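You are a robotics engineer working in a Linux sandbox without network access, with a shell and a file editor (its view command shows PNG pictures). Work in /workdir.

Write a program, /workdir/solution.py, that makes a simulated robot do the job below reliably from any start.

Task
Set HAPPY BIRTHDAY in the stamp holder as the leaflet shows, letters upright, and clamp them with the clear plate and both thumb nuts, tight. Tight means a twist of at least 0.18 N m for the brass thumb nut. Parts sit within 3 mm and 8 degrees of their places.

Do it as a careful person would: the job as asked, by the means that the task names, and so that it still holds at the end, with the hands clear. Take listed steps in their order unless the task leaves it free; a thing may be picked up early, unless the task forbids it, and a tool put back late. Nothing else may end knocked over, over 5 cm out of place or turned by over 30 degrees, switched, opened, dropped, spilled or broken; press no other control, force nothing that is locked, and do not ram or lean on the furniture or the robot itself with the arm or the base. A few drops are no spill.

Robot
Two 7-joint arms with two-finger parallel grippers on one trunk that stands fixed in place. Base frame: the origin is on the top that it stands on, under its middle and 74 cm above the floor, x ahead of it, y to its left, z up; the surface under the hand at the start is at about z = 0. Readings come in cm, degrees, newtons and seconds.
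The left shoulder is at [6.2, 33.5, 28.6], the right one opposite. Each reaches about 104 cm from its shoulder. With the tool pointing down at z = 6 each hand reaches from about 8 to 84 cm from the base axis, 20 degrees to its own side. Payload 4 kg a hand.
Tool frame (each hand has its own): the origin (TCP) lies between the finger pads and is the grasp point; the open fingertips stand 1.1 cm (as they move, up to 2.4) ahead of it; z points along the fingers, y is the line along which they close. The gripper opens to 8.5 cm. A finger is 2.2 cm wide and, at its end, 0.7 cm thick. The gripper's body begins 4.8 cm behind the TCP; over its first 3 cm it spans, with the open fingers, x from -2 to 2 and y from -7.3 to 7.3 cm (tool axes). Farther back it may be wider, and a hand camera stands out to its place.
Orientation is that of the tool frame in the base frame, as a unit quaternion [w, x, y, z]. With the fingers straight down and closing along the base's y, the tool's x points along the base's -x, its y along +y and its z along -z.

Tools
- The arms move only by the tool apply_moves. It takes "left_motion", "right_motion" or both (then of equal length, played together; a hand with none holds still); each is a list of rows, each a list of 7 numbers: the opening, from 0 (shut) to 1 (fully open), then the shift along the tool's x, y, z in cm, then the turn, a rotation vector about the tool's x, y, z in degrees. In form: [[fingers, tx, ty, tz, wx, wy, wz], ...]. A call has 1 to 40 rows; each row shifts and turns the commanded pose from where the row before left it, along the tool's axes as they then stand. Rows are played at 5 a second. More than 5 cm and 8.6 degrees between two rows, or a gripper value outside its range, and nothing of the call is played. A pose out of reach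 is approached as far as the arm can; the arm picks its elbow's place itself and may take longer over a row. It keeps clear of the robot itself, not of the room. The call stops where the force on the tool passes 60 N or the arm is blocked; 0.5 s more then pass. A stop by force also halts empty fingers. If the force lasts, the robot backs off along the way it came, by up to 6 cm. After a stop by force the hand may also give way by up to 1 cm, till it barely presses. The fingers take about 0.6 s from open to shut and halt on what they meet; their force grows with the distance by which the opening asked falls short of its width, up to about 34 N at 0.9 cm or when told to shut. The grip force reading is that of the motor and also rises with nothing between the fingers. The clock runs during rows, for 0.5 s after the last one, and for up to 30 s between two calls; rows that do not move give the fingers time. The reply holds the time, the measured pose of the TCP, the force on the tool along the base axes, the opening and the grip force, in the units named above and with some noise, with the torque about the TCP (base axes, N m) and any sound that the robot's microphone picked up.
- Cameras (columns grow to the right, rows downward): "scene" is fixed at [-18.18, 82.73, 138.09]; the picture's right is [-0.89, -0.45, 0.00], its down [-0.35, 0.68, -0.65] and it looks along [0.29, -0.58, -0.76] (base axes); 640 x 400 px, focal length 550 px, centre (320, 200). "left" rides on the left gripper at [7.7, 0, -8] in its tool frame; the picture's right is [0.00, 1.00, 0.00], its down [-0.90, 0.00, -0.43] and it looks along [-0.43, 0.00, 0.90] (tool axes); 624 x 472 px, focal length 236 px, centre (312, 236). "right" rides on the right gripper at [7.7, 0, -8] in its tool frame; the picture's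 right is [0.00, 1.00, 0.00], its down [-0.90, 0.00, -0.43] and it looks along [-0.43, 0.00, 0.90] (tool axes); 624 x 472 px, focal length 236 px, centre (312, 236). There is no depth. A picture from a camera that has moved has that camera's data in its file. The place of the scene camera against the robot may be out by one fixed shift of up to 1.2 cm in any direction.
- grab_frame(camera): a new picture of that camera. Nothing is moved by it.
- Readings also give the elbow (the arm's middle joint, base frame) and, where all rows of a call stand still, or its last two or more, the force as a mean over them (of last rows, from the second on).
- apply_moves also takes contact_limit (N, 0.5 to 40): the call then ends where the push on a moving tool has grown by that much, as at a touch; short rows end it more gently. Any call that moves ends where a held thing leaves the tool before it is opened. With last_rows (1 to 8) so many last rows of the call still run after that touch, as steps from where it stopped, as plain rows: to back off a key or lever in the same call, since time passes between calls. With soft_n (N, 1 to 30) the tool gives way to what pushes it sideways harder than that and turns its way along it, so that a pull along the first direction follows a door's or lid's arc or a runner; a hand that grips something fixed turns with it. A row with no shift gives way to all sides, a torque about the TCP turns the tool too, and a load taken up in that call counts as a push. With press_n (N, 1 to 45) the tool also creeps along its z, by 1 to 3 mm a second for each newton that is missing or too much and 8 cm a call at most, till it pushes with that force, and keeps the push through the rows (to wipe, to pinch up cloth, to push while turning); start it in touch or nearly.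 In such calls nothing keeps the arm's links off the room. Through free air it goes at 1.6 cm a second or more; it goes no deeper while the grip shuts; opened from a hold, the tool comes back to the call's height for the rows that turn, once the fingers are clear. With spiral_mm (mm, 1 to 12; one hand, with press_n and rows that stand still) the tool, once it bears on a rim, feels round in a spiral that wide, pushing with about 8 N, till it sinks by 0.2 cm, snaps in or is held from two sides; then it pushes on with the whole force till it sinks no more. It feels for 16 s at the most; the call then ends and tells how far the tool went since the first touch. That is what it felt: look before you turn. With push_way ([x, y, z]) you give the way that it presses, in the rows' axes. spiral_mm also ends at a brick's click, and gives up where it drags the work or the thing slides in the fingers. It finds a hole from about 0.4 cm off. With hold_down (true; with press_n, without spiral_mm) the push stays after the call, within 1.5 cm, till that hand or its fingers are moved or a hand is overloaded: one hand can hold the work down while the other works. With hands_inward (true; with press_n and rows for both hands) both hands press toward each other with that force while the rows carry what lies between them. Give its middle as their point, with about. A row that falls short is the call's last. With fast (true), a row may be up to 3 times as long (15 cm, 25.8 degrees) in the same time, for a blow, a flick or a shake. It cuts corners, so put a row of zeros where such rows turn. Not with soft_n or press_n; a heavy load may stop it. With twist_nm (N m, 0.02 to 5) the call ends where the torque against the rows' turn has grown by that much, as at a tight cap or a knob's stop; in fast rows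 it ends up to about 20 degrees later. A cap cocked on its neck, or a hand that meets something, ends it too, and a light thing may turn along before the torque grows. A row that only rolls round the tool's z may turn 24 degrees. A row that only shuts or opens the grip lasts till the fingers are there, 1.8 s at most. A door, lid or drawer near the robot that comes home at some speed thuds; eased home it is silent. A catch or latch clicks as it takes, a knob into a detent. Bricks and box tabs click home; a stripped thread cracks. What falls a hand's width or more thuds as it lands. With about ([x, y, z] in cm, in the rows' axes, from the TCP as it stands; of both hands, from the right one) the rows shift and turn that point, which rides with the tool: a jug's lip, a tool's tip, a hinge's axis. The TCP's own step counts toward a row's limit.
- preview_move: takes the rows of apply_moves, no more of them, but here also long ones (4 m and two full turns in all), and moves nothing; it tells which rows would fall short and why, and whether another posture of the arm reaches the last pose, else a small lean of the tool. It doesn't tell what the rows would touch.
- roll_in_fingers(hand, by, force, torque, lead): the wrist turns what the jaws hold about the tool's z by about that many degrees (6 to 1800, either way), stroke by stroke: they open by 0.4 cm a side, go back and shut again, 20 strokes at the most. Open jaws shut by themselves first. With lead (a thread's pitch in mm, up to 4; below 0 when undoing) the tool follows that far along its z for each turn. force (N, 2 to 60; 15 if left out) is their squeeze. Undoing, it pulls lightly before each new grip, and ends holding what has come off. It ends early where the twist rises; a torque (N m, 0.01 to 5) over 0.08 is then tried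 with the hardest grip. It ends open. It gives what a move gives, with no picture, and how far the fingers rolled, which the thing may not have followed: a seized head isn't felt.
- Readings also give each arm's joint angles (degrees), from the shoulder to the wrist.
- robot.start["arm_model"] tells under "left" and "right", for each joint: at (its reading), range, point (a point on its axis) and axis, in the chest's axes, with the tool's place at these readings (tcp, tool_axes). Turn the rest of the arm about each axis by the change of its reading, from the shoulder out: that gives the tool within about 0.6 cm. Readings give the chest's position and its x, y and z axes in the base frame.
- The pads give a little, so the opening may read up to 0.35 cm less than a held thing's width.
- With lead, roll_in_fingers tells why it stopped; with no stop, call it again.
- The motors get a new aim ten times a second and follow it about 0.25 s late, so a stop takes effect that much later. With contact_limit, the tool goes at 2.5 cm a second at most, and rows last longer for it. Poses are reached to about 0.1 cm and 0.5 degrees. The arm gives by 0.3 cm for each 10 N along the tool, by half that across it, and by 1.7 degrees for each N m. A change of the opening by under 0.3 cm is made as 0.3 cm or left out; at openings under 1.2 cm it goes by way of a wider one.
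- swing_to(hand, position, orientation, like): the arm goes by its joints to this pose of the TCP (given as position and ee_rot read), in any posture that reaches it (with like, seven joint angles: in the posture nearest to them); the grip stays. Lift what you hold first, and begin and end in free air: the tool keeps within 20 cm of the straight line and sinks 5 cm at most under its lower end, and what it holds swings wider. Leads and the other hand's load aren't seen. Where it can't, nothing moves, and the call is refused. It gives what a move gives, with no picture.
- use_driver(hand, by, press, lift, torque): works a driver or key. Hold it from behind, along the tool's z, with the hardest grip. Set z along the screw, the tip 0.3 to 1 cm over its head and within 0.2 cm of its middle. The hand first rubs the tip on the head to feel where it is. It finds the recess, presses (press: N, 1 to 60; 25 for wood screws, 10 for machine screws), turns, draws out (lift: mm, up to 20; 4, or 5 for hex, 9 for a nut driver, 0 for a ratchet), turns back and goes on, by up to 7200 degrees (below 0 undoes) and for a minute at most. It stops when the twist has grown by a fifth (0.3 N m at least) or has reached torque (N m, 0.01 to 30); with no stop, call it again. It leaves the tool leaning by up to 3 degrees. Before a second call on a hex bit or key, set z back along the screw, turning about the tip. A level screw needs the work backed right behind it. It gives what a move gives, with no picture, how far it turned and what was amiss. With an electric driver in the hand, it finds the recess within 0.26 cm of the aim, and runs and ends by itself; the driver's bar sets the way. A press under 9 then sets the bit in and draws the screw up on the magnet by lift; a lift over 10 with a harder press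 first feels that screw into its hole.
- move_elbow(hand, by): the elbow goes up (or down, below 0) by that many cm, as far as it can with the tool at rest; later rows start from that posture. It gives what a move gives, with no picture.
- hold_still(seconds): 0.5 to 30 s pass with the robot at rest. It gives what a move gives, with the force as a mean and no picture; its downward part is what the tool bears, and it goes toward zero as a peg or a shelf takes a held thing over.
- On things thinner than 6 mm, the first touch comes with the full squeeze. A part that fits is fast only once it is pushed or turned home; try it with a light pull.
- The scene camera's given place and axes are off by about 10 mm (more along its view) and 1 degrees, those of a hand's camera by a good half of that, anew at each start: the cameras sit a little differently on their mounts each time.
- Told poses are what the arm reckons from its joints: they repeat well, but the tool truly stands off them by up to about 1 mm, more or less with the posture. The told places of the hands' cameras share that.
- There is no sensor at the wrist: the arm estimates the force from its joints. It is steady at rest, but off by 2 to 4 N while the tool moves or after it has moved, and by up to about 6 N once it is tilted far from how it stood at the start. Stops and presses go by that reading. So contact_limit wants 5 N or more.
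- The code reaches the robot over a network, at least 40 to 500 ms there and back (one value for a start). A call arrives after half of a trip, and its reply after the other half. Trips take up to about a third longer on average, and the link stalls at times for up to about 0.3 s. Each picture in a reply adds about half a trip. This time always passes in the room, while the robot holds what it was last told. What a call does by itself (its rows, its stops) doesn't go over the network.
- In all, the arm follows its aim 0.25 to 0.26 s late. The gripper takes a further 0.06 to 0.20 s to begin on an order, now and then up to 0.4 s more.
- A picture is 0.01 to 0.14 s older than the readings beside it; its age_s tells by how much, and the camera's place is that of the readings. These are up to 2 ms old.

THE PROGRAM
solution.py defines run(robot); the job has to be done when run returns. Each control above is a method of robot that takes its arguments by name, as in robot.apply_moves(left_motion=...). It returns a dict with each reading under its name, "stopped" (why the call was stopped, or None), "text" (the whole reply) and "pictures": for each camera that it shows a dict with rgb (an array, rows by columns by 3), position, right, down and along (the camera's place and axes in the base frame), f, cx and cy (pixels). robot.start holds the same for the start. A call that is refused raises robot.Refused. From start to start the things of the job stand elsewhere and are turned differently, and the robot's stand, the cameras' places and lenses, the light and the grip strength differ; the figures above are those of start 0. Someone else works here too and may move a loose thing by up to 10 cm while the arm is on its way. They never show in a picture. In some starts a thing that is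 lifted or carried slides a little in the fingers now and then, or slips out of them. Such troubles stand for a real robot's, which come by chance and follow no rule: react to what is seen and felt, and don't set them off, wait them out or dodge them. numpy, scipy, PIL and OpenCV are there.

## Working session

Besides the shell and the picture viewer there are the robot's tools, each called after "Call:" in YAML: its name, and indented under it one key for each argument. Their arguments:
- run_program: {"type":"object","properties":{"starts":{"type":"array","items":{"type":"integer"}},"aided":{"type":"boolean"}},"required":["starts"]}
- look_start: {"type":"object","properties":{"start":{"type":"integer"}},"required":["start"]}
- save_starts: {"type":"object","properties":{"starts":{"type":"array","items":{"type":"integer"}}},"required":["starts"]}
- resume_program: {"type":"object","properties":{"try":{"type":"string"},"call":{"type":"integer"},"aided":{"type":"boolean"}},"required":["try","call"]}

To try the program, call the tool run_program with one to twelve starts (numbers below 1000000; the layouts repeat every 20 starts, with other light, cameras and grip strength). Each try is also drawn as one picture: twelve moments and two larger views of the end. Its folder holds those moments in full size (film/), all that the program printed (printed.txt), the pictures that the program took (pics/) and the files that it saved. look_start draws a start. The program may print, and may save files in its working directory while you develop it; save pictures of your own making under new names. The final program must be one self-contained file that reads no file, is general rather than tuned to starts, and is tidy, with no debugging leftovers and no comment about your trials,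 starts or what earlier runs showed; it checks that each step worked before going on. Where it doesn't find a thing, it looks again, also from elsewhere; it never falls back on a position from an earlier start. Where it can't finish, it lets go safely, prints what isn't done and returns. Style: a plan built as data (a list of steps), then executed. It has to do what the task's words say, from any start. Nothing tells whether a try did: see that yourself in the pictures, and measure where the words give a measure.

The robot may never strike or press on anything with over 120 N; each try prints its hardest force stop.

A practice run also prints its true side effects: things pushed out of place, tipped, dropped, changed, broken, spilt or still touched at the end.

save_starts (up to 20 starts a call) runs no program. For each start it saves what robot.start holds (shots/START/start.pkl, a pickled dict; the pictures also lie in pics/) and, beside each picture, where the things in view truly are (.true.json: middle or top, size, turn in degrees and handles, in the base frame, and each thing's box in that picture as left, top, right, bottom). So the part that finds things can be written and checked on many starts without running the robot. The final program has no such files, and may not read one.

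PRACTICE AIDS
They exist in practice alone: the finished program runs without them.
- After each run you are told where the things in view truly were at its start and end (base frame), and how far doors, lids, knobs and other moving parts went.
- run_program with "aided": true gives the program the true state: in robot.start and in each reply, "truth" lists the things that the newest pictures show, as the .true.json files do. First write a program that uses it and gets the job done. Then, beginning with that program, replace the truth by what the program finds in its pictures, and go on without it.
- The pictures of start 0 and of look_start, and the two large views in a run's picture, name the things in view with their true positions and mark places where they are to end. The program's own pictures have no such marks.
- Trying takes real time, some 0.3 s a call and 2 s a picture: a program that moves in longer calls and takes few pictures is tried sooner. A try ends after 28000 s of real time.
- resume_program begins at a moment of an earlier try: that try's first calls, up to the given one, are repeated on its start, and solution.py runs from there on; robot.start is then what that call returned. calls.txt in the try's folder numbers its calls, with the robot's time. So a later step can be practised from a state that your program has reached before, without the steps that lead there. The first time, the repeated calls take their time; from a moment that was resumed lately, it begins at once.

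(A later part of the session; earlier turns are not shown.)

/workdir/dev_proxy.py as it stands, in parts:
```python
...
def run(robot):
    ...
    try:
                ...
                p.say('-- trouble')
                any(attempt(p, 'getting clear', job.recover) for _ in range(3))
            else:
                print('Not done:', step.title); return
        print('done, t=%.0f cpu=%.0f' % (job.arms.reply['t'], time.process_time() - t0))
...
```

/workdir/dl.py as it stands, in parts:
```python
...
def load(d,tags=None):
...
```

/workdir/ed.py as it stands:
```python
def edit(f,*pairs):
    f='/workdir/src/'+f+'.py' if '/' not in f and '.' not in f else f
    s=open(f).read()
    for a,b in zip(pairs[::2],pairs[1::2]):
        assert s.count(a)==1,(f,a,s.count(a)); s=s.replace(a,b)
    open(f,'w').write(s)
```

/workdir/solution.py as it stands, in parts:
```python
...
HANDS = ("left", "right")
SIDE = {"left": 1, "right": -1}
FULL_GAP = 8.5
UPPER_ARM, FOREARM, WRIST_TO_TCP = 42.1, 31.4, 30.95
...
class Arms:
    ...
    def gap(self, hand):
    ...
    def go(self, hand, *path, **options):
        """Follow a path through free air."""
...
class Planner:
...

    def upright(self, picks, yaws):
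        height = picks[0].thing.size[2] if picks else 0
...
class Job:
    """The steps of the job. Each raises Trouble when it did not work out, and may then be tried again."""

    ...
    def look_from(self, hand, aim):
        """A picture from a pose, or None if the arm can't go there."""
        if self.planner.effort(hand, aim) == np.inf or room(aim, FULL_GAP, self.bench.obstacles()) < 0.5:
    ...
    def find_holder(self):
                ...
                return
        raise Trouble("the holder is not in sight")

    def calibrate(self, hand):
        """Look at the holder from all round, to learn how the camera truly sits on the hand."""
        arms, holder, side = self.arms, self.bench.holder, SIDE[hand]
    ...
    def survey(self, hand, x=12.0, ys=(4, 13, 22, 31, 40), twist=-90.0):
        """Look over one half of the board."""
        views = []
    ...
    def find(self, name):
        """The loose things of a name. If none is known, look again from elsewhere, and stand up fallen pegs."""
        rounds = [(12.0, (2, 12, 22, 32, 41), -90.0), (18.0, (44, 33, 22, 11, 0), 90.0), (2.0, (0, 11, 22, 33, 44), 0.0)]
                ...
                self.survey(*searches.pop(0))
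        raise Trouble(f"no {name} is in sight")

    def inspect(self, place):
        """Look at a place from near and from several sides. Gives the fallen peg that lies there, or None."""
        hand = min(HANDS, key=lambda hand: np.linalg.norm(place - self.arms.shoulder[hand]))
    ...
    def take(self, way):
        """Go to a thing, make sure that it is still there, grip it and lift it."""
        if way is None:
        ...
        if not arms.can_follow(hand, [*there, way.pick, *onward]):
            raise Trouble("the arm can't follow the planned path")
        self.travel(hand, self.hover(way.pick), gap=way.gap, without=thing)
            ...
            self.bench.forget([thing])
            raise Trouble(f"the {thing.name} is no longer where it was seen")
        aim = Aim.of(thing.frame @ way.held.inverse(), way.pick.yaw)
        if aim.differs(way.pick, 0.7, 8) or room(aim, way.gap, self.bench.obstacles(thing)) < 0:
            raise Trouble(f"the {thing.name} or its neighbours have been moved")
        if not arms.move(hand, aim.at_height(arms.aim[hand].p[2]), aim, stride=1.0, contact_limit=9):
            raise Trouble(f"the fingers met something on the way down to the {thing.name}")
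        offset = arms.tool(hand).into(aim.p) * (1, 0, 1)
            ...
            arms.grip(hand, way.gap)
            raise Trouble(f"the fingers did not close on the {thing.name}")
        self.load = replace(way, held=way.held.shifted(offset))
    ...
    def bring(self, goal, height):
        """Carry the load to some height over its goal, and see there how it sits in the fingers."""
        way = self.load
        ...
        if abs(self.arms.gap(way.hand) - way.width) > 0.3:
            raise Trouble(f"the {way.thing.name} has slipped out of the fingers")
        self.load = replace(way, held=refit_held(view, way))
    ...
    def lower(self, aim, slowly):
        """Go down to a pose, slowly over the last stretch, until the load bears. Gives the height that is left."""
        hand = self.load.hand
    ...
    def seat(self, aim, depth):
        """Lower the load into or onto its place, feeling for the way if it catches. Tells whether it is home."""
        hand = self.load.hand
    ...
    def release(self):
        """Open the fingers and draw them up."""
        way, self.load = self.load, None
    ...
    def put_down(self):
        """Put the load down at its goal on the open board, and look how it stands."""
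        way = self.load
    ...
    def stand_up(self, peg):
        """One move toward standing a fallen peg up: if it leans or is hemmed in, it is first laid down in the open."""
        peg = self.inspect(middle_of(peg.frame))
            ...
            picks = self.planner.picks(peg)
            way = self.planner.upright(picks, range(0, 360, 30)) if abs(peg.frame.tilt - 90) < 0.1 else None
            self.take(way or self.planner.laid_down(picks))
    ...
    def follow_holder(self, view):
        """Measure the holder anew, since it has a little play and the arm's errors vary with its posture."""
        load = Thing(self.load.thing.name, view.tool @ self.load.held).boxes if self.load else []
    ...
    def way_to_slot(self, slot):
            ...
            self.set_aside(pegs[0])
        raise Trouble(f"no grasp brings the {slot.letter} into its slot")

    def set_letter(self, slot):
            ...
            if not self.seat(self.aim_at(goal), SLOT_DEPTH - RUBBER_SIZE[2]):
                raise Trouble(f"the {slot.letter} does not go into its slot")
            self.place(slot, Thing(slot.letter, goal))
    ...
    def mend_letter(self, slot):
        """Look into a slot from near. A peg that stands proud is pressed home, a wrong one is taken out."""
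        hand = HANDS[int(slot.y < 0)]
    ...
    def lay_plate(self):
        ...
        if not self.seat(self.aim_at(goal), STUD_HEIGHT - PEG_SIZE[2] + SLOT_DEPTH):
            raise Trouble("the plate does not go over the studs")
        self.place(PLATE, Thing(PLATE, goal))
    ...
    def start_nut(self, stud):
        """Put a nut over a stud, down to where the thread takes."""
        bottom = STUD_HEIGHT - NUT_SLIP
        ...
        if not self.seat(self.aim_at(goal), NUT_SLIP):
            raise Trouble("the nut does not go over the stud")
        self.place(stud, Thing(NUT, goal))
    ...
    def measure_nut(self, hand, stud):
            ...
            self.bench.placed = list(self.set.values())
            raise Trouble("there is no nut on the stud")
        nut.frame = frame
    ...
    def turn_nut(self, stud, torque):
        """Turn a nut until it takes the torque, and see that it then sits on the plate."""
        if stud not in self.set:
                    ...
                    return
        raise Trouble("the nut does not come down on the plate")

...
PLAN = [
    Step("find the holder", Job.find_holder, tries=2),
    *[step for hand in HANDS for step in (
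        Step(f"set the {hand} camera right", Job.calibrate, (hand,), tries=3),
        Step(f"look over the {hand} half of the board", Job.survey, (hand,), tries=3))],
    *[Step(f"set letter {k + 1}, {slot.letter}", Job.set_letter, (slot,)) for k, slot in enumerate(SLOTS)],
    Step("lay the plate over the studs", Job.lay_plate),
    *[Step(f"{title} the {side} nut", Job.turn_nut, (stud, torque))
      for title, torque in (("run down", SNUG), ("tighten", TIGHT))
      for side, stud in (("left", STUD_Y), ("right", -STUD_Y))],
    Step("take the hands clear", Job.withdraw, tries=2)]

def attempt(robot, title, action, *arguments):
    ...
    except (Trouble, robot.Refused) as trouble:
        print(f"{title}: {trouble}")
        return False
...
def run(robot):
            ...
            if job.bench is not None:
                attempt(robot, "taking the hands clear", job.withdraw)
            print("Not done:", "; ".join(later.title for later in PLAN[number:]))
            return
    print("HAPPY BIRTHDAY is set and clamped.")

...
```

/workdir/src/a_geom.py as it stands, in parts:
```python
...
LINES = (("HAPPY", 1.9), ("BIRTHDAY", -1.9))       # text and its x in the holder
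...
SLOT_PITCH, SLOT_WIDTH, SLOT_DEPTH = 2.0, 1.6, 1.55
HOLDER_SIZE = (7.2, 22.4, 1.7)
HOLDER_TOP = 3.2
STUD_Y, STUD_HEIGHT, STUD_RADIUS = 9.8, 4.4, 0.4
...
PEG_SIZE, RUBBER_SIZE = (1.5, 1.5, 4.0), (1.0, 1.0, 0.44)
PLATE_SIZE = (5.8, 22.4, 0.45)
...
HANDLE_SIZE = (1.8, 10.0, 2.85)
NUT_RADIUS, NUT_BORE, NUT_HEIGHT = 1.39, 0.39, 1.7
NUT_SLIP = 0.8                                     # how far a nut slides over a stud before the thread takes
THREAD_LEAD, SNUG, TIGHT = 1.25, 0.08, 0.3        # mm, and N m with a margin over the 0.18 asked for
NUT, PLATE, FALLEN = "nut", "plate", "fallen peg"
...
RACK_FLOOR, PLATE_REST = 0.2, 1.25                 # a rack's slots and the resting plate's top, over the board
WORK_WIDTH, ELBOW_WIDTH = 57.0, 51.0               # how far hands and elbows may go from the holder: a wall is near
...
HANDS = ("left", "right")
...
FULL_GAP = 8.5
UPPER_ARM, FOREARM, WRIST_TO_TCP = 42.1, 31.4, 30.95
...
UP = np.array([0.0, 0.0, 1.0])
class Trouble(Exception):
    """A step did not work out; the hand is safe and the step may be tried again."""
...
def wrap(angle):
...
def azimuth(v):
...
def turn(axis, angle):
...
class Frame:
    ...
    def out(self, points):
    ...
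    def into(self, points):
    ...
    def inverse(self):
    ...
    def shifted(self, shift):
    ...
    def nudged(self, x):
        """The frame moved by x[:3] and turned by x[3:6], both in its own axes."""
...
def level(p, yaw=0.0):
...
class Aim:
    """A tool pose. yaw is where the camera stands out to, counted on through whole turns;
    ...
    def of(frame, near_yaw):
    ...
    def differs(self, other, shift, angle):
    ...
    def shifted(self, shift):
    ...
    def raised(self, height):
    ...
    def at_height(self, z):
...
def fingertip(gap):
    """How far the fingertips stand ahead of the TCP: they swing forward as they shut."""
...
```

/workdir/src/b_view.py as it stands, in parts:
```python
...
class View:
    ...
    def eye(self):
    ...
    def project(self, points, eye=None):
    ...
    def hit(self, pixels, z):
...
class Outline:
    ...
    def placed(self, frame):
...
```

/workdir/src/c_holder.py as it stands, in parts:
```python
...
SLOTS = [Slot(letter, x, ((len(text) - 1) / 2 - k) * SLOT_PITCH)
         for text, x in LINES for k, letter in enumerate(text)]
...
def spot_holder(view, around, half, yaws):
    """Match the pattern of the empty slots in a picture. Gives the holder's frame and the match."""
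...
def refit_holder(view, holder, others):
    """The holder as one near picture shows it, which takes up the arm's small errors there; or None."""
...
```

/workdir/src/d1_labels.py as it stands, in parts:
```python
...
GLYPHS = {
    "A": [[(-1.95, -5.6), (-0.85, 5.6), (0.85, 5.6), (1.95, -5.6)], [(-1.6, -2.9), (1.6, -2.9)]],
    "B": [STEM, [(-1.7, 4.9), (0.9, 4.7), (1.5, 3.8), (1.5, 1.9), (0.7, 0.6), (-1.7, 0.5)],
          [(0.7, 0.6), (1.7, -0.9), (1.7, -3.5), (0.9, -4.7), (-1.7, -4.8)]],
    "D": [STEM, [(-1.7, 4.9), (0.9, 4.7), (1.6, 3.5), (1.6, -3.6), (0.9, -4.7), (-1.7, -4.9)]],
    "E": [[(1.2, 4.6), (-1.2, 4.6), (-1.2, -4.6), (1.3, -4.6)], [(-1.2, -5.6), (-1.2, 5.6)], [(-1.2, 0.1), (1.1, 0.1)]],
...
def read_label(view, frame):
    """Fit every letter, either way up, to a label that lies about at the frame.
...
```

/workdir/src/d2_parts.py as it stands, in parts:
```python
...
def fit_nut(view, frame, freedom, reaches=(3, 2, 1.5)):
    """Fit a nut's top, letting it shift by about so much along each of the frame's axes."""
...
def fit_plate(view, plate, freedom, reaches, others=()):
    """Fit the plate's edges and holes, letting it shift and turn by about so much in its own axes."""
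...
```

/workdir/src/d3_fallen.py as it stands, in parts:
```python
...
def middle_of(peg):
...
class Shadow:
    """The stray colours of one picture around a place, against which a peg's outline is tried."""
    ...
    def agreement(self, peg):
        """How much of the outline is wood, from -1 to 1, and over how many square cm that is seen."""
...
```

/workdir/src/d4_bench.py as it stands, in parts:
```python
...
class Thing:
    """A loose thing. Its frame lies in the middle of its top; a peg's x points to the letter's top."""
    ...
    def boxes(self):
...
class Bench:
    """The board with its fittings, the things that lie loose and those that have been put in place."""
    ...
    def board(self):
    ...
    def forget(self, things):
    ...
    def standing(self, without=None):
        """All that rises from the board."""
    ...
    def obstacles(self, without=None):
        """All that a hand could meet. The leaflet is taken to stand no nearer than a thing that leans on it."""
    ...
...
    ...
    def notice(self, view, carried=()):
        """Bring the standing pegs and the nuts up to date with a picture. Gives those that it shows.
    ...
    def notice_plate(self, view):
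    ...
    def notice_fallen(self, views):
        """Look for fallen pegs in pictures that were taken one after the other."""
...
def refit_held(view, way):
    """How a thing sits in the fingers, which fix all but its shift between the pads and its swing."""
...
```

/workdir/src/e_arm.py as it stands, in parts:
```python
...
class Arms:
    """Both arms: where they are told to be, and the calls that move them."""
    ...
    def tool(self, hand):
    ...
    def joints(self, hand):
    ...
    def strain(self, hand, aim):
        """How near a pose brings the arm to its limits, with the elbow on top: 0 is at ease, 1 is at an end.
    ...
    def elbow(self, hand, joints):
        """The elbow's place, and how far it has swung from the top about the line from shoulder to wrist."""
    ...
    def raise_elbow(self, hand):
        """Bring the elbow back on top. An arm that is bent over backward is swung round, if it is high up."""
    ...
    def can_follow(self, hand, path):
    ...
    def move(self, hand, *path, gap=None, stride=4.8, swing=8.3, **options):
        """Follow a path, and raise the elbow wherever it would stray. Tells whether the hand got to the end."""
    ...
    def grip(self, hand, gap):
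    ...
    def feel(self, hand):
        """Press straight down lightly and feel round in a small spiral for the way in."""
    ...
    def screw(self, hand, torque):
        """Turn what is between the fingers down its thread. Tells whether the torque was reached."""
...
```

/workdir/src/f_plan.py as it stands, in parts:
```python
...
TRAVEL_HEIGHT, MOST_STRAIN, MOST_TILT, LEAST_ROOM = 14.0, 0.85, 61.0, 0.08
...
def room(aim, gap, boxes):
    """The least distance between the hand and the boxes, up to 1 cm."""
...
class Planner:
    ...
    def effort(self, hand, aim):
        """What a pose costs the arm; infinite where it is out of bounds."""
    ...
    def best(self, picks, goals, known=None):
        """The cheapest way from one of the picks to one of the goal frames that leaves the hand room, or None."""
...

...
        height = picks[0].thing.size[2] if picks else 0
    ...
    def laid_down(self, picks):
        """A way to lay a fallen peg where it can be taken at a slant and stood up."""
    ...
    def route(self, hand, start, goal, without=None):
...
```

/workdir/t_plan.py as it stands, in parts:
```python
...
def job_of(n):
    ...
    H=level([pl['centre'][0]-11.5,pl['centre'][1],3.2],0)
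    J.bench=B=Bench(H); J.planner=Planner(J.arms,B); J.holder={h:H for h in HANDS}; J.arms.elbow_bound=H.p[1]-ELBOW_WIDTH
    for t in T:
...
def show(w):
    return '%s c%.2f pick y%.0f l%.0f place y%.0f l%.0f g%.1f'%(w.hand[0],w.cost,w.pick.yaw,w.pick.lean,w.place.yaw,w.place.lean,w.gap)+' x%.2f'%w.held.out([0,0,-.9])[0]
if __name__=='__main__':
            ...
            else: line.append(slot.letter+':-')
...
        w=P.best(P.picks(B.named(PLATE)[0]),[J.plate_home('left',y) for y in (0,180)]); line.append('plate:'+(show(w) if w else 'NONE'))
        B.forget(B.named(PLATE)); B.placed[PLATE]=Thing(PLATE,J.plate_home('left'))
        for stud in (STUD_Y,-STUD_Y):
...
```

```bash
cd /workdir && python3 - <<'EOF'
from ed import edit
import re
edit('d4_bench','self.loose, self.placed = [], []','self.loose, self.placed = [], {}',
'''    def named(self, name):''','''    @property
    def things(self):
        return self.loose + list(self.placed.values())

    def named(self, name):''',
'''        self.loose = [thing for thing in self.loose if thing not in things]
''','''        self.loose = [thing for thing in self.loose if thing not in things]
        self.placed = {place: thing for place, thing in self.placed.items() if thing not in things}
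''',
'for thing in self.loose + self.placed if thing is not without','for thing in self.things if thing is not without',
'''[thing.boxes[-1] for thing in self.loose + self.placed
                                                   if thing.name != FALLEN]''','[thing.boxes[-1] for thing in self.things if thing.name != FALLEN]',
'for thing in self.placed):','for thing in self.placed.values()):',
'''        others = [box for thing in self.loose if thing.name != PLATE for box in thing.boxes]
        frame = spot_plate(view, self.board + PLATE_REST, others)
        if frame is not None:
            self.forget(self.named(PLATE))
            self.loose.append(Thing(PLATE, frame))
        return frame
''','''        others = [box for thing in self.things for box in thing.boxes]
        frame = spot_plate(view, (self.board + PLATE_REST, self.board + PLATE_SIZE[2]), others)
        if frame is not None:
            self.loose.append(Thing(PLATE, frame))
''','fit_nut(view, frame, (0.2, 0.2, 0.02))','fit_nut(view, frame, (0.12, 0.12, 0.15), (6, 3, 2, 1.5))',
'''    def floor(self, p, slots=True):''','''    def on_holder(self, thing):
        return (np.abs(self.holder.into(thing.boxes[0].frame.p)[:2]) < np.array(HOLDER_SIZE[:2]) / 2 + 0.5).all()

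    def floor(self, p, slots=True):''')
edit('d2_parts','''def spot_plate(view, z, others):
    """Find the plate, whose top lies at about the height z, by its brown handle. Gives its frame or None."""''',
'''def spot_plate(view, heights, others):
    """Find the plate, whose top lies at about one of the heights, by its brown handle. Gives its frame or None."""''',
'plane = level([*view.eye.p[:2], z + HANDLE_SIZE[2] / 2])','plane = level([*view.eye.p[:2], heights[0] + HANDLE_SIZE[2] / 2])',
'''    guess = level([*plane.out([half[0] - (row + 0.5) / scale, half[1] - (column + 0.5) / scale, 0])[:2], z], yaw)
    for along in (0, 0.6, -0.6, 1.2, -1.2):
        plate, share = fit_plate(view, guess.nudged(np.r_[0, along, 0, 0, 0, 0]),
                                 (0.5, 0.5, 0.001, 0.001, 0.001, 3), (7, 4, 3, 2, 1.5), others)
        if share > 0.75:
''','''    handle = view.project(plane.out([half[0] - (row + 0.5) / scale, half[1] - (column + 0.5) / scale, 0]))
    flat, askew = (0.5, 0.5, 0.001, 0.001, 0.001, 3), (0.5, 0.5, 0.5, 3, 5, 3)
    for freedom, z, along in itertools.product((flat, askew), heights, (0, 0.6, -0.6, 1.2, -1.2)):
        guess = level([*view.hit(handle, z + HANDLE_SIZE[2] / 2)[:2], z], yaw) @ level([0, along, 0])
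        plate, share = fit_plate(view, guess, freedom, (7, 4, 3, 2, 1.5), others)
        if share > (0.75 if freedom is flat else 0.85):
''')
EOF
cat > src/g_job.py <<'EOF'


# ---------------------------------------------------------------- the job

class Job:
    """The steps of the job. Each raises Trouble when it did not work out, and may then be tried again."""

    def __init__(self, robot):
        self.arms = Arms(robot)
        self.bench = self.planner = None
        self.holder = {}           # the holder as each arm reckons it
        self.load = None           # the way of the thing that is in a hand
        self.parked = set()

    # ---- moving about

    def travel(self, hand, goal, gap=None, without=None):
        self.park(OTHER[hand])
        self.parked.discard(hand)
        path = self.planner.route(hand, self.arms.aim[hand], goal, without)
        self.arms.go(hand, *path, goal, gap=gap, **({} if self.load else BRISK))

    def park(self, hand):
        if hand not in self.parked:
            rest = Aim(self.bench.holder.out([17, SIDE[hand] * 38, 13]), -SIDE[hand] * 70)
            self.arms.go(hand, *self.planner.route(hand, self.arms.aim[hand], rest), **BRISK)
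            if self.arms.elbow(hand, self.arms.joints(hand))[1] > 15:
                self.arms.raise_elbow(hand)
            self.parked.add(hand)

    def carried(self, view):
        return Thing(self.load.thing.name, view.tool @ self.load.held).boxes if self.load else []

    def look(self, hand):
        view = self.arms.look(hand)
        return view, self.bench.notice(view)

    def look_from(self, hand, aim):
        """A picture from a pose, or None if the arm can't go there."""
        if self.planner.effort(hand, aim) == np.inf or room(aim, FULL_GAP, self.bench.obstacles()) < 0.5:
            return None
        self.park(OTHER[hand])
        if not self.arms.can_follow(hand, self.planner.route(hand, self.arms.aim[hand], aim)):
            return None
        self.travel(hand, aim, gap=FULL_GAP)
        return self.look(hand)[0]

    # ---- finding things

    def find_holder(self):
        arms = self.arms
        arms.raise_elbow("right")
        arms.go("right", Aim(np.array([40.0, -32.0, 21.0]), 70.0), **BRISK)
        for place, yaw in (((35, 2, 26), -150), ((35, 12, 28), -90), ((30, -4, 30), -130)):
            aim = Aim(np.array(place, float), yaw)
            arms.go("left", aim, aim, **BRISK)
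            holder, score = spot_holder(arms.look("left"), (28, 0, HOLDER_TOP), (14, 20), np.arange(-40, 41, 4.0))
            if score > 0.5:
                self.bench = Bench(holder)
                self.planner = Planner(arms, self.bench)
                arms.elbow_bound = holder.p[1] - ELBOW_WIDTH
                return
        raise Trouble("the holder is not in sight")

    def calibrate(self, hand):
        """Look at the holder from all round, to learn how the camera truly sits on the hand."""
        arms, holder, side = self.arms, self.bench.holder, SIDE[hand]
        outward, views = azimuth(holder.p - arms.shoulder[hand]), []
        self.park(OTHER[hand])
        for twist, lean, height, back in ((-80, 0, 12, 3), (-40, 0, 9.5, 0), (-30, 18, 14, -2), (30, -22, 11, 3),
                                          (90, 0, 11, 3)):
            aims = [Aim(holder.p + height * UP - back * turn("z", outward + side * twist)[:, 0],
                        outward + side * twist, tilt) for tilt in (lean, -lean, 0)]
            aim = next((aim for aim in aims if arms.strain(hand, aim) < 0.6), None)
            if aim is not None and arms.can_follow(hand, [aim]):
                self.travel(hand, aim, gap=FULL_GAP)
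                views.append(arms.look(hand))
        arms.mount[hand], self.holder[hand] = calibrate(views, holder)
        self.bench.holder = self.holder[hand]

    def survey(self, hand, x=12.0, ys=(4, 13, 22, 31, 40), twist=-90.0):
        """Look over one half of the board."""
        views = []
        for y in ys:
            p = self.bench.holder.out([x, SIDE[hand] * y, 13.0])
            outward = azimuth(p - self.arms.shoulder[hand])
            view = self.look_from(hand, Aim(p, outward + np.clip(SIDE[hand] * twist - outward, -95, 95)))
            if view is not None:
                views.append(view)
                if not any(thing.name == PLATE for thing in self.bench.things):
                    self.bench.notice_plate(view)
        self.bench.notice_fallen(views)

    def find(self, name):
        """The loose things of a name. If none is known, look again from elsewhere, and stand up fallen pegs."""
        rounds = [(12.0, (2, 12, 22, 32, 41), -90.0), (18.0, (44, 33, 22, 11, 0), 90.0), (2.0, (0, 11, 22, 33, 44), 0.0)]
        searches = [(hand, *stops) for stops in rounds for hand in sorted(HANDS, key=lambda h: h in self.parked)]
        for _ in range(len(searches) + 8):
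            if self.bench.named(name):
                return self.bench.named(name)
            if name in GLYPHS and self.bench.named(FALLEN):
                self.stand_up(self.bench.named(FALLEN)[-1])
            elif searches:
                self.survey(*searches.pop(0))
        raise Trouble(f"no {name} is in sight")

    def inspect(self, place):
        """Look at a place from near and from several sides. Gives the fallen peg that lies there, or None."""
        hand = min(HANDS, key=lambda hand: np.linalg.norm(place - self.arms.shoulder[hand]))
        outward, views = azimuth(place - self.arms.shoulder[hand]), []
        yaws = outward + SIDE[hand] * np.array([-80, 0, 80])
        for yaw in yaws if abs(yaws[0] - self.arms.aim[hand].yaw) < 80 else yaws[::-1]:
            ahead, left = turn("z", yaw)[:, :2].T
            for forth, aside in ((0, 0), (-4, 0), (0, 5), (0, -5), (-4, 5), (-4, -5), (-8, 0), (-12, 0), (0, 9), (0, -9)):
                view = self.look_from(hand, Aim(place + forth * ahead + aside * left, yaw).at_height(12.0))
                if view is not None:
                    views.append(view)
                    break

        def near():
            return [peg for peg in self.bench.named(FALLEN) if np.linalg.norm(middle_of(peg.frame) - place) < 3]

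        self.bench.forget(near())
        self.bench.notice_fallen(views)
        return next(iter(near()), None)

    # ---- carrying

    def hover(self, aim):
        return aim.raised(3.4 + 0.07 * max(aim.lean, 0))

    def holding(self):
        return self.load is not None and abs(self.arms.gap(self.load.hand) - self.load.width) < 0.3

    def take(self, way):
        """Go to a thing, make sure that it is still there, grip it and lift it."""
        arms, hand, thing, planner = self.arms, way.hand, way.thing, self.planner
        self.park(OTHER[hand])
        there = planner.route(hand, arms.aim[hand], self.hover(way.pick), thing)
        onward = planner.route(hand, way.pick, way.place, thing)
        planner.shunned += [(hand, way.pick), (hand, way.place)]
        if not arms.can_follow(hand, [*there, way.pick, *onward]):
            raise Trouble("the arm can't follow the planned path")
        self.travel(hand, self.hover(way.pick), gap=way.gap, without=thing)
        del planner.shunned[-1]
        if not self.still_there(thing, *self.look(hand)):
            self.bench.forget([thing])
            del planner.shunned[-1]
            raise Trouble(f"the {thing.name} is no longer where it was seen")
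        aim = Aim.of(thing.frame @ way.held.inverse(), way.pick.yaw)
        if aim.differs(way.pick, 0.7, 8) or room(aim, way.gap, self.bench.obstacles(thing)) < 0:
            raise Trouble(f"the {thing.name} or its neighbours have been moved")
        if not arms.move(hand, aim.at_height(arms.aim[hand].p[2]), aim, stride=1.0, contact_limit=9):
            raise Trouble(f"the fingers met something on the way down to the {thing.name}")
        offset = arms.tool(hand).into(aim.p) * (1, 0, 1)
        self.bench.forget([thing])
        if abs(arms.grip(hand, 0.0) - way.width) > 0.3:
            arms.grip(hand, way.gap)
            arms.go(hand, self.hover(aim), stride=1.5)
            self.look(hand)
            raise Trouble(f"the fingers did not close on the {thing.name}")
        self.load = replace(way, held=way.held.shifted(offset))
        arms.go(hand, aim.raised(2.0), stride=1.0, contact_limit=20)
        del planner.shunned[-1]

    def still_there(self, thing, view, shown):
        if thing.name == FALLEN:
            share, area = Shadow(view, self.bench, middle_of(thing.frame)).agreement(thing.frame)
            return share > 0.4 or area < 1.0
        if thing.name == PLATE:
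            thing.frame, share = fit_plate(view, thing.frame, (0.3, 0.3, 0.001, 0.001, 0.001, 2), (6, 4, 2, 1.5),
                                           self.bench.standing(thing))
            return share > 0.6
        return thing in shown

    def bring(self, goal, height):
        """Carry the load to some height over its goal, and see there how it sits in the fingers."""
        way = self.load
        self.travel(way.hand, self.aim_at(goal).raised(height))
        view = self.arms.look(way.hand)
        if not self.holding():
            raise Trouble(f"the {way.thing.name} has slipped out of the fingers")
        self.load = replace(way, held=refit_held(view, way))
        self.bench.notice(view, self.carried(view))
        return view

    def aim_at(self, goal):
        return Aim.of(goal @ self.load.held.inverse(), self.load.place.yaw)

    def lower(self, aim, slowly):
        """Go down to a pose, slowly over the last stretch, until the load bears. Gives the height that is left."""
        hand = self.load.hand
        heights = np.linspace(slowly, -0.35, round((slowly + 0.35) / 0.25) + 1)
        self.arms.move(hand, aim.at_height(self.arms.aim[hand].p[2]), *map(aim.raised, heights),
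                       stride=0.8, contact_limit=7)
        if not self.holding():
            raise Trouble(f"the {self.load.thing.name} has slipped out of the fingers")
        return self.arms.tool(hand).p[2] - aim.p[2]

    def seat(self, goal, depth):
        """Lower the load into or onto its place, feeling for the way if it catches. Tells whether it is home."""
        hand, aim, slack = self.load.hand, self.aim_at(goal), min(depth / 2, 0.6)
        if room(aim, self.load.width, self.bench.obstacles()) < -0.1:
            return False
        for yaw in (0.0, 0.6):
            if self.lower(replace(aim, yaw=aim.yaw + yaw), depth + 0.25) > slack:
                self.arms.feel(hand)
            if self.arms.tool(hand).p[2] - aim.p[2] < slack:
                return True
            self.arms.go(hand, self.arms.aim[hand].at_height(aim.p[2] + depth + 1.2), stride=1.0)
        return False

    def release(self):
        """Open the fingers and draw them up."""
        way, self.load = self.load, None
        self.arms.grip(way.hand, way.gap)
        aim = self.arms.aim[way.hand]
        self.arms.go(way.hand, aim.raised(1.0), aim.raised(2.0), self.hover(aim), self.hover(aim), stride=2.0)

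    def put_down(self):
        """Put the load down at its goal on the open board, and look how it stands."""
        way = self.load
        self.bring(way.goal, 3.0)
        aim = self.aim_at(way.goal)
        if room(aim, way.gap, self.bench.obstacles()) < -0.3 or self.lower(aim, 0.75) > 1.0:
            raise Trouble(f"there is no room to put the {way.thing.name} down")
        self.release()
        if way.goal.tilt > 45 or way.thing.name == PLATE:
            self.bench.loose.append(Thing(way.thing.name, way.goal))
        elif not any(np.linalg.norm(thing.frame.p - way.goal.p) < 1.5 for thing in self.look(way.hand)[1]):
            self.inspect(middle_of(way.goal))

    def way_aside(self, thing):
        """A way to a free spot that turns a peg so that it can be taken by its front and back."""
        return self.planner.upright(self.planner.picks(thing), (0, 25, -25, 50, -50))

    def make_room(self, thing):
        """When no grasp will do: move the nearest peg that stands in the way, and report the trouble."""
        def distance(peg):
            return np.linalg.norm(peg.frame.p - thing.boxes[0].frame.p)

        pegs = [peg for peg in self.bench.loose if peg is not thing and peg.name in TEXT and distance(peg) < 9]
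        way = next(filter(None, map(self.way_aside, sorted(pegs, key=distance))), None)
        if way is not None:
            self.take(way)
            self.put_down()
        raise Trouble(f"there was no room to grasp the {thing.name}")

    def set_aside(self, thing):
        self.take(self.way_aside(thing) or self.make_room(thing))
        self.put_down()

    def stand_up(self, peg):
        """One move toward standing a fallen peg up: if it leans or is hemmed in, it is first laid down in the open."""
        peg = self.inspect(middle_of(peg.frame))
        if peg is not None:
            picks = self.planner.picks(peg)
            way = self.planner.upright(picks, range(0, 360, 30)) if abs(peg.frame.tilt - 90) < 0.1 else None
            self.take(way or self.planner.laid_down(picks) or self.make_room(peg))
            self.put_down()

    def clear_holder(self):
        """Take away what has fallen onto the holder."""
        for thing in [thing for thing in self.bench.loose if thing.name != PLATE and self.bench.on_holder(thing)]:
            (self.stand_up if thing.name == FALLEN else self.set_aside)(thing)

    def recover(self):
        """After trouble: get the hands clear, and put down what is still held or look where it has fallen."""
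        arms, way = self.arms, self.load
        for hand in HANDS:
            if arms.aim[hand].p[2] < TRAVEL_HEIGHT - 5:
                arms.go(hand, arms.aim[hand].at_height(TRAVEL_HEIGHT - 3), stride=1.5)
        if self.holding():
            back = replace(way, goal=way.pick.frame @ way.held, place=way.pick)
            picks = [replace(way, pick=arms.aim[way.hand].at_height(TRAVEL_HEIGHT), cost=0.0)]
            way.thing.frame = picks[0].pick.frame @ way.held
            if way.thing.name == PLATE:
                self.load = back
            else:
                plan = self.planner.laid_down if way.goal.tilt > 45 else self.planner.upright
                self.load = plan(picks) or back
            self.put_down()
        elif way is not None:
            self.load = None
            self.inspect(arms.aim[way.hand].at_height(self.bench.board + 1).p)

    # ---- the letters

    def in_holder(self, hand, x, y, z, yaw=0.0):
        return self.holder[hand] @ level([x, y, z], yaw)

    def follow_holder(self, view):
        """Measure the holder anew, since it has a little play and the arm's errors vary with its posture."""
        others = [box for thing in self.bench.things for box in thing.boxes] + self.carried(view)
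        holder = refit_holder(view, self.holder[view.hand], others)
        if holder is not None:
            self.bench.holder = self.holder[view.hand] = holder

    def seated(self, hand, slot, yaw=0.0):
        return self.in_holder(hand, slot.x, slot.y, PEG_SIZE[2] - SLOT_DEPTH, yaw)

    def best_way(self, things, goals):
        ways = [self.planner.best(self.planner.picks(thing), goals) for thing in things]
        return min(filter(None, ways), key=lambda way: way.cost, default=None)

    def way_to_slot(self, slot):
        """A way for a peg into its slot. A peg that stands awkwardly is first moved to where it doesn't."""
        goals = [self.seated("left", slot, yaw) for yaw in ((0, 180) if slot.letter == "I" else (0,))]
        for most in (1.8, 3.0, np.inf):
            pegs = self.find(slot.letter)
            way = self.best_way(pegs, goals)
            if way is not None and way.cost < most:
                return way
            self.set_aside(pegs[0])
        raise Trouble(f"no grasp brings the {slot.letter} into its slot")

    def set_letter(self, slot):
        if slot not in self.bench.placed:
            self.clear_holder()
            way = self.way_to_slot(slot)
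            self.take(way)
            yaw = 180.0 * (abs(wrap(way.goal.yaw - self.bench.holder.yaw)) > 90)
            self.follow_holder(self.bring(self.seated(way.hand, slot, yaw), 4.6))
            goal = self.seated(way.hand, slot, yaw)
            if not self.seat(goal, SLOT_DEPTH - RUBBER_SIZE[2]):
                raise Trouble(f"the {slot.letter} does not go into its slot")
            self.bench.placed[slot] = Thing(slot.letter, goal)
            self.release()
            if not self.letter_faults(way.hand, [slot]):
                return
        self.mend_letter(slot)

    def letter_faults(self, hand, slots):
        """What a new picture shows to be wrong in each of some slots: "missing", "wrong" or "proud"."""
        view, faults = self.arms.look(hand), {}
        self.follow_holder(view)
        for slot in slots:
            home = self.seated(hand, slot)
            readings = [read_label(view, home.shifted(height * UP)) for height in (0, 0.5, 1.0)]
            letter, frame, misfit = min(readings, key=lambda reading: reading[2])
            turned = abs(wrap(frame.yaw - home.yaw))
            if misfit > 0.45:
                faults[slot] = "missing"
            elif letter != slot.letter or (min(turned, 180 - turned) if letter in "HI" else turned) > 8:
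                faults[slot] = "wrong"
            elif np.linalg.norm(view.hit(view.project(frame.p), home.p[2]) - home.p) > 0.19:
                faults[slot] = "proud"
        return faults

    def mend_letter(self, slot):
        """Look into a slot from near. A peg that stands proud is pressed home, a wrong one is taken out."""
        arms, hand = self.arms, HANDS[int(slot.y < 0)]
        home = self.seated(hand, slot)
        over = Aim(home.p + 5.0 * UP, self.bench.holder.yaw - 90 * SIDE[hand])
        self.travel(hand, over, gap=FULL_GAP / 2)
        faults = self.letter_faults(hand, [slot])
        if faults.get(slot) == "proud":
            arms.grip(hand, 0.0)
            arms.move(hand, over.at_height(home.p[2] + fingertip(0.0) - 0.4), stride=0.25, contact_limit=12)
            arms.go(hand, over, stride=2.0)
            arms.grip(hand, FULL_GAP / 2)
            faults = self.letter_faults(hand, [slot])
        if faults:
            del self.bench.placed[slot]
            self.inspect(home.p - PEG_SIZE[2] / 2 * UP)
            raise Trouble(f"the peg in the slot for {slot.letter} was {faults[slot]}")

    def check_letters(self):
        """Read the whole text once more, and mend what has been disturbed."""
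        for slot in SLOTS:
            if slot not in self.bench.placed:
                self.set_letter(slot)
        self.clear_holder()
        for hand in sorted(HANDS, key=lambda hand: hand in self.parked):
            over = Aim(self.bench.holder.out([0, 1.5 * SIDE[hand], 8.0]), self.bench.holder.yaw - 90 * SIDE[hand])
            self.travel(hand, over, gap=FULL_GAP)
            for slot in self.letter_faults(hand, [slot for slot in SLOTS if HANDS[int(slot.y < 0)] == hand]):
                self.mend_letter(slot)

    # ---- the plate and the nuts

    def plate_home(self, hand, yaw=0.0):
        return self.in_holder(hand, 0, 0, PEG_SIZE[2] - SLOT_DEPTH + PLATE_SIZE[2], yaw)

    def lay_plate(self):
        if PLATE in self.bench.placed:
            return
        plates = self.find(PLATE)
        way = self.best_way(plates, [self.plate_home("left", yaw) for yaw in (0, 180)]) or self.make_room(plates[0])
        self.take(way)
        yaw = 180.0 * (abs(wrap(way.goal.yaw - self.bench.holder.yaw)) > 90)
        self.bring(way.thing.frame, 3.0)
        self.follow_holder(self.bring(self.plate_home(way.hand, yaw), 3.2))
        goal = self.plate_home(way.hand, yaw)
        if not self.seat(goal, STUD_HEIGHT - PEG_SIZE[2] + SLOT_DEPTH):
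            raise Trouble("the plate does not go over the studs")
        self.bench.placed[PLATE] = Thing(PLATE, goal)
        self.release()

    def on_stud(self, hand, stud, bottom, yaw=0.0):
        return self.in_holder(hand, 0, stud, bottom + NUT_HEIGHT, yaw)

    def start_nut(self, stud):
        """Put a nut over a stud, down to where the thread takes."""
        bottom, nuts = STUD_HEIGHT - NUT_SLIP, self.find(NUT)
        goals = [self.on_stud("left", stud, bottom, yaw) for yaw in range(0, 360, 30)]
        way = self.best_way(nuts, goals) or self.make_room(nuts[0])
        self.take(way)
        yaw = way.goal.yaw - self.bench.holder.yaw
        self.follow_holder(self.bring(self.on_stud(way.hand, stud, bottom, yaw), 2.5))
        goal = self.on_stud(way.hand, stud, bottom, yaw)
        if not self.seat(goal, NUT_SLIP):
            raise Trouble("the nut does not go over the stud")
        self.bench.placed[stud] = Thing(NUT, goal)
        self.release()

    def measure_nut(self, hand, stud):
        """Go over a stud and see how high its nut is. Gives the pose for turning it."""
        nut = self.bench.placed[stud]
        over = Aim(nut.frame.p, azimuth(nut.frame.p - self.arms.shoulder[hand])).at_height(13.0)
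        self.travel(hand, over, gap=2 * NUT_RADIUS + 1.4)
        view = self.arms.look(hand)
        self.follow_holder(view)
        fits = [fit_nut(view, self.on_stud(hand, stud, bottom), (0.05, 0.05, 0.5))
                for bottom in np.arange(STUD_HEIGHT - 1.5, STUD_HEIGHT + 0.1, 0.3)]
        nut.frame, share = max(fits, key=lambda fit: fit[1])
        if share < 0.55:
            del self.bench.placed[stud]
            raise Trouble("there is no nut on the stud")
        return replace(over, p=nut.frame.p + (fingertip(2 * NUT_RADIUS) - 1.25) * UP)

    def turn_nut(self, stud, torque):
        """Turn a nut until it takes the torque, and see that it then sits on the plate."""
        if stud not in self.bench.placed:
            self.start_nut(stud)
        arms, hand = self.arms, HANDS[int(stud < 0)]
        aim = self.measure_nut(hand, stud)
        for _ in range(5):
            arms.go(hand, aim.at_height(arms.aim[hand].p[2]), aim, stride=0.8, contact_limit=9)
            reached = arms.screw(hand, torque)
            arms.go(hand, arms.aim[hand].raised(3.0), stride=1.5)
            aim = self.measure_nut(hand, stud)
            if reached and self.bench.placed[stud].frame.p[2] - NUT_HEIGHT - self.plate_home(hand).p[2] < 0.3:
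                return
        raise Trouble("the nut does not come down on the plate")

    def withdraw(self):
        for hand in HANDS:
            self.park(hand)


# ---------------------------------------------------------------- the plan

@dataclass(frozen=True)
class Step:
    title: str
    action: object
    arguments: tuple = ()
    tries: int = 8


PLAN = [
    Step("find the holder", Job.find_holder, tries=2),
    *[step for hand in HANDS for step in (
        Step(f"set the {hand} camera right", Job.calibrate, (hand,), tries=3),
        Step(f"look over the {hand} half of the board", Job.survey, (hand,), tries=3))],
    *[Step(f"set letter {k + 1}, {slot.letter}", Job.set_letter, (slot,)) for k, slot in enumerate(SLOTS)],
    Step("check the text", Job.check_letters),
    Step("lay the plate over the studs", Job.lay_plate),
    *[Step(f"{title} the {side} nut", Job.turn_nut, (stud, torque))
      for title, torque in (("run down", SNUG), ("tighten", TIGHT))
      for side, stud in (("left", STUD_Y), ("right", -STUD_Y))],
    Step("take the hands clear", Job.withdraw, tries=2)]


def attempt(robot, title, action, *arguments):
    try:
        action(*arguments)
    except (Trouble, robot.Refused) as trouble:
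        print(f"{title}: {trouble}")
        return False
    return True


def run(robot):
    job = Job(robot)
    for number, step in enumerate(PLAN):
        for _ in range(step.tries):
            if attempt(robot, step.title, step.action, job, *step.arguments):
                break
            any(attempt(robot, "getting clear", job.recover) for _ in range(3))
        else:
            if job.bench is not None:
                attempt(robot, "taking the hands clear", job.withdraw)
            print("Not done:", "; ".join(later.title for later in PLAN[number:]))
            return
    print("HAPPY BIRTHDAY is set and clamped.")
EOF
python3 - <<'EOF'
from ed import edit
edit('a_geom','SIDE = {"left": 1, "right": -1}\n','SIDE, OTHER = {"left": 1, "right": -1}, {"left": "right", "right": "left"}\n',
 'SLOT_PITCH, SLOT_WIDTH','TEXT = {letter for text, _ in LINES for letter in text}\nSLOT_PITCH, SLOT_WIDTH')
edit('f_plan','def upright(self, picks, yaws):','def upright(self, picks, yaws=range(0, 360, 30)):')
edit('g_job','self.planner.upright(picks, range(0, 360, 30))','self.planner.upright(picks)')
s=open('t_plan.py').read()
s=s.replace("J.place(slot,Thing(slot.letter,goals[0]))","B.placed[slot]=Thing(slot.letter,goals[0])").replace("J.place(PLATE,Thing(PLATE,J.plate_home('left')))","B.placed[PLATE]=Thing(PLATE,J.plate_home('left'))")
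s=s.replace("J.holder={h:H for h in HANDS}","J.holder={h:H for h in HANDS}; J.arms.elbow_bound=H.p[1]-ELBOW_WIDTH").replace("w.place.lean,w.gap)","w.place.lean,w.gap)+' x%.2f'%w.held.out([0,0,-.9])[0]")
open('t_plan.py','w').write(s)
EOF
timeout 500 python3 t_plan.py 0; timeout 500 python3 t_plan.py | grep -E "H:" | cut -c1-130 | sed 's/plate:.*//' 
```

```text
   fallen letter i peg [24.  18.1 -1.9] -1.0 65
0 [27.  -7.   3.2]
   H [16.3 18.2  2.3] 142 l c0.07 pick y52 l0 place y-90 l0 g2.6 x0.00
   A [6.1 0.3 2.3] 38 l c0.07 pick y-52 l0 place y-90 l0 g2.6 x-0.50
   P [15.1 14.   2.3] -3 l c0.06 pick y-93 l0 place y-90 l0 g2.6 x-0.50
   P [ 14.3 -31.2   2.3] 147 r c0.57 pick y-123 l0 place y90 l0 g2.6 x0.50
   Y [10.4 28.4  2.3] -79 l c0.93 pick y11 l10 place y90 l10 g2.6 x0.50
   B [ 10.7 -16.5   2.3] 30 l c0.22 pick y-60 l0 place y-90 l0 g2.6 x-0.25
   R [ 19.1 -15.4   2.3] 123 r c1.14 pick y-147 l10 place y90 l10 g2.6 x0.50
   T [10.7 14.1  2.3] -10 l c0.06 pick y-100 l0 place y-90 l0 g2.6 x-0.50
   H [ 12.8 -34.6   2.3] -117 r c0.30 pick y-27 l10 place y90 l10 g2.6 x0.50
   D [ 4.1 32.5  2.3] -106 l c0.99 pick y-16 l10 place y90 l10 g2.6 x0.50
   A [ 21.4 -21.8   2.3] -93 r c0.02 pick y-93 l0 place y-50 l0 g2.6 x0.00 [ 19.  -22.    2.3]
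   Y [  3.7 -20.4   2.3] 40 r c1.95 pick y-50 l0 place y-90 l0 g2.6 x0.00
   H:l0.1 A:l0.1 P:l0.1 P:r0.6 Y:l0.9 B:l0.2 I:- R:r1.1 T:l0.1 H:r0.3 D:l1.0 A:ASIDE0.0 Y:r1.9 plate:l c0.00 pick y-90 l0 place y-90 l0 g3.4 x0.00 nut:l0.3 nut:l0.4 7.3s
   H:l0.1 A:l0.1 P:l0.1 P:r0.6 Y:l0.9 B:l0.2 I:- R:r1.1 T:l0.1 H:r0.3 D:l1.0 A:ASIDE0.0 Y:r1.9 
   H:l0.1 A:l0.1 P:r0.4 P:- Y:r0.3 B:r0.7 I:l1.6 R:l0.1 T:r0.4 H:r0.5 D:l0.5 A:- Y:l2.0 
   H:l0.2 A:r0.2 P:r0.2 P:r0.8 Y:l0.4 B:r0.5 I:l2.1 R:r0.9 T:r0.1 H:r0.8 D:l0.4 A:r0.3 Y:r1.0 
   H:l0.1 A:r0.3 P:r0.3 P:r0.9 Y:l0.4 B:r0.1 I:l0.3 R:r0.3 T:r0.2 H:r0.6 D:r0.1 A:l0.3 Y:ASIDE0.4 
   H:r0.2 A:r0.2 P:r0.3 P:l0.3 Y:l0.3 B:r0.5 I:l0.3 R:r0.3 T:l0.1 H:l0.8 D:l1.7 A:r0.6 Y:ASIDE0.8 
   H:r0.1 A:r0.5 P:r0.1 P:r0.6 Y:r0.2 B:r0.1 I:l0.3 R:r0.1 T:l0.7 H:l0.9 D:l0.8 A:ASIDE1.4 Y:l0.9 
   H:r0.1 A:l1.8 P:l0.3 P:r0.8 Y:l0.2 B:r0.7 I:l1.8 R:r0.1 T:r0.1 H:r0.9 D:l0.4 A:ASIDE0.1 Y:- 
   H:r0.1 A:l0.2 P:l0.3 P:r1.7 Y:l0.3 B:r1.1 I:ASIDE0.3 R:l0.3 T:l0.5 H:l0.1 D:ASIDE0.9 A:r0.4 Y:l0.9 
   H:r0.1 A:r0.2 P:r0.2 P:r0.3 Y:l0.4 B:r0.3 I:l0.8 R:l0.4 T:r0.2 H:l0.5 D:l0.5 A:- Y:l1.1 
   H:r0.3 A:l0.1 P:r0.3 P:r0.3 Y:l0.4 B:r0.5 I:l0.4 R:l0.3 T:l0.1 H:l1.2 D:l0.4 A:r1.7 Y:r0.7 
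   H:l0.1 A:r0.1 P:r0.3 P:l0.6 Y:r0.1 B:l0.4 I:l0.8 R:r0.1 T:r0.3 H:r1.8 D:l0.8 A:r0.5 Y:ASIDE0.0 
   H:l0.2 A:r0.3 P:r1.7 P:- Y:l0.4 B:r0.2 I:l0.3 R:l0.3 T:l0.3 H:r0.3 D:l0.6 A:l0.8 Y:r0.9 
   H:l0.1 A:r0.1 P:r0.1 P:r0.2 Y:l0.2 B:r0.2 I:l0.1 R:l0.1 T:r0.1 H:r0.1 D:l0.7 A:l0.1 Y:r0.7 
   H:l0.2 A:r0.6 P:r0.2 P:r0.6 Y:r0.3 B:r0.1 I:l1.7 R:r1.3 T:l0.4 H:r0.3 D:l1.0 A:l0.5 Y:l1.5 
   H:l0.1 A:r0.2 P:r0.2 P:r0.7 Y:l0.2 B:l0.2 I:l0.6 R:l0.4 T:l0.2 H:r0.3 D:l1.3 A:l0.7 Y:l1.4 
   H:l0.1 A:r0.5 P:r0.3 P:r0.5 Y:r0.8 B:l0.4 I:l0.1 R:r0.3 T:l0.3 H:r0.7 D:- A:l0.6 Y:l1.1 
   H:l0.1 A:l0.6 P:r0.3 P:l0.4 Y:l0.4 B:r0.4 I:l0.2 R:l0.3 T:l0.2 H:r0.3 D:l0.3 A:r0.7 Y:ASIDE0.1 
   H:r0.0 A:l0.1 P:r0.2 P:r0.9 Y:r0.5 B:r0.2 I:l0.3 R:r0.4 T:r0.4 H:l0.1 D:l0.2 A:r0.6 Y:l1.0 
   H:r0.2 A:l0.5 P:r0.2 P:r0.3 Y:l0.2 B:r0.2 I:l0.6 R:r0.1 T:r0.4 H:r0.9 D:l0.9 A:r1.4 Y:r1.5 
   H:l0.0 A:r0.5 P:l0.1 P:r0.2 Y:l0.1 B:l0.6 I:l0.1 R:l0.5 T:l0.1 H:r0.3 D:l0.3 A:l0.1 Y:r0.3 
```

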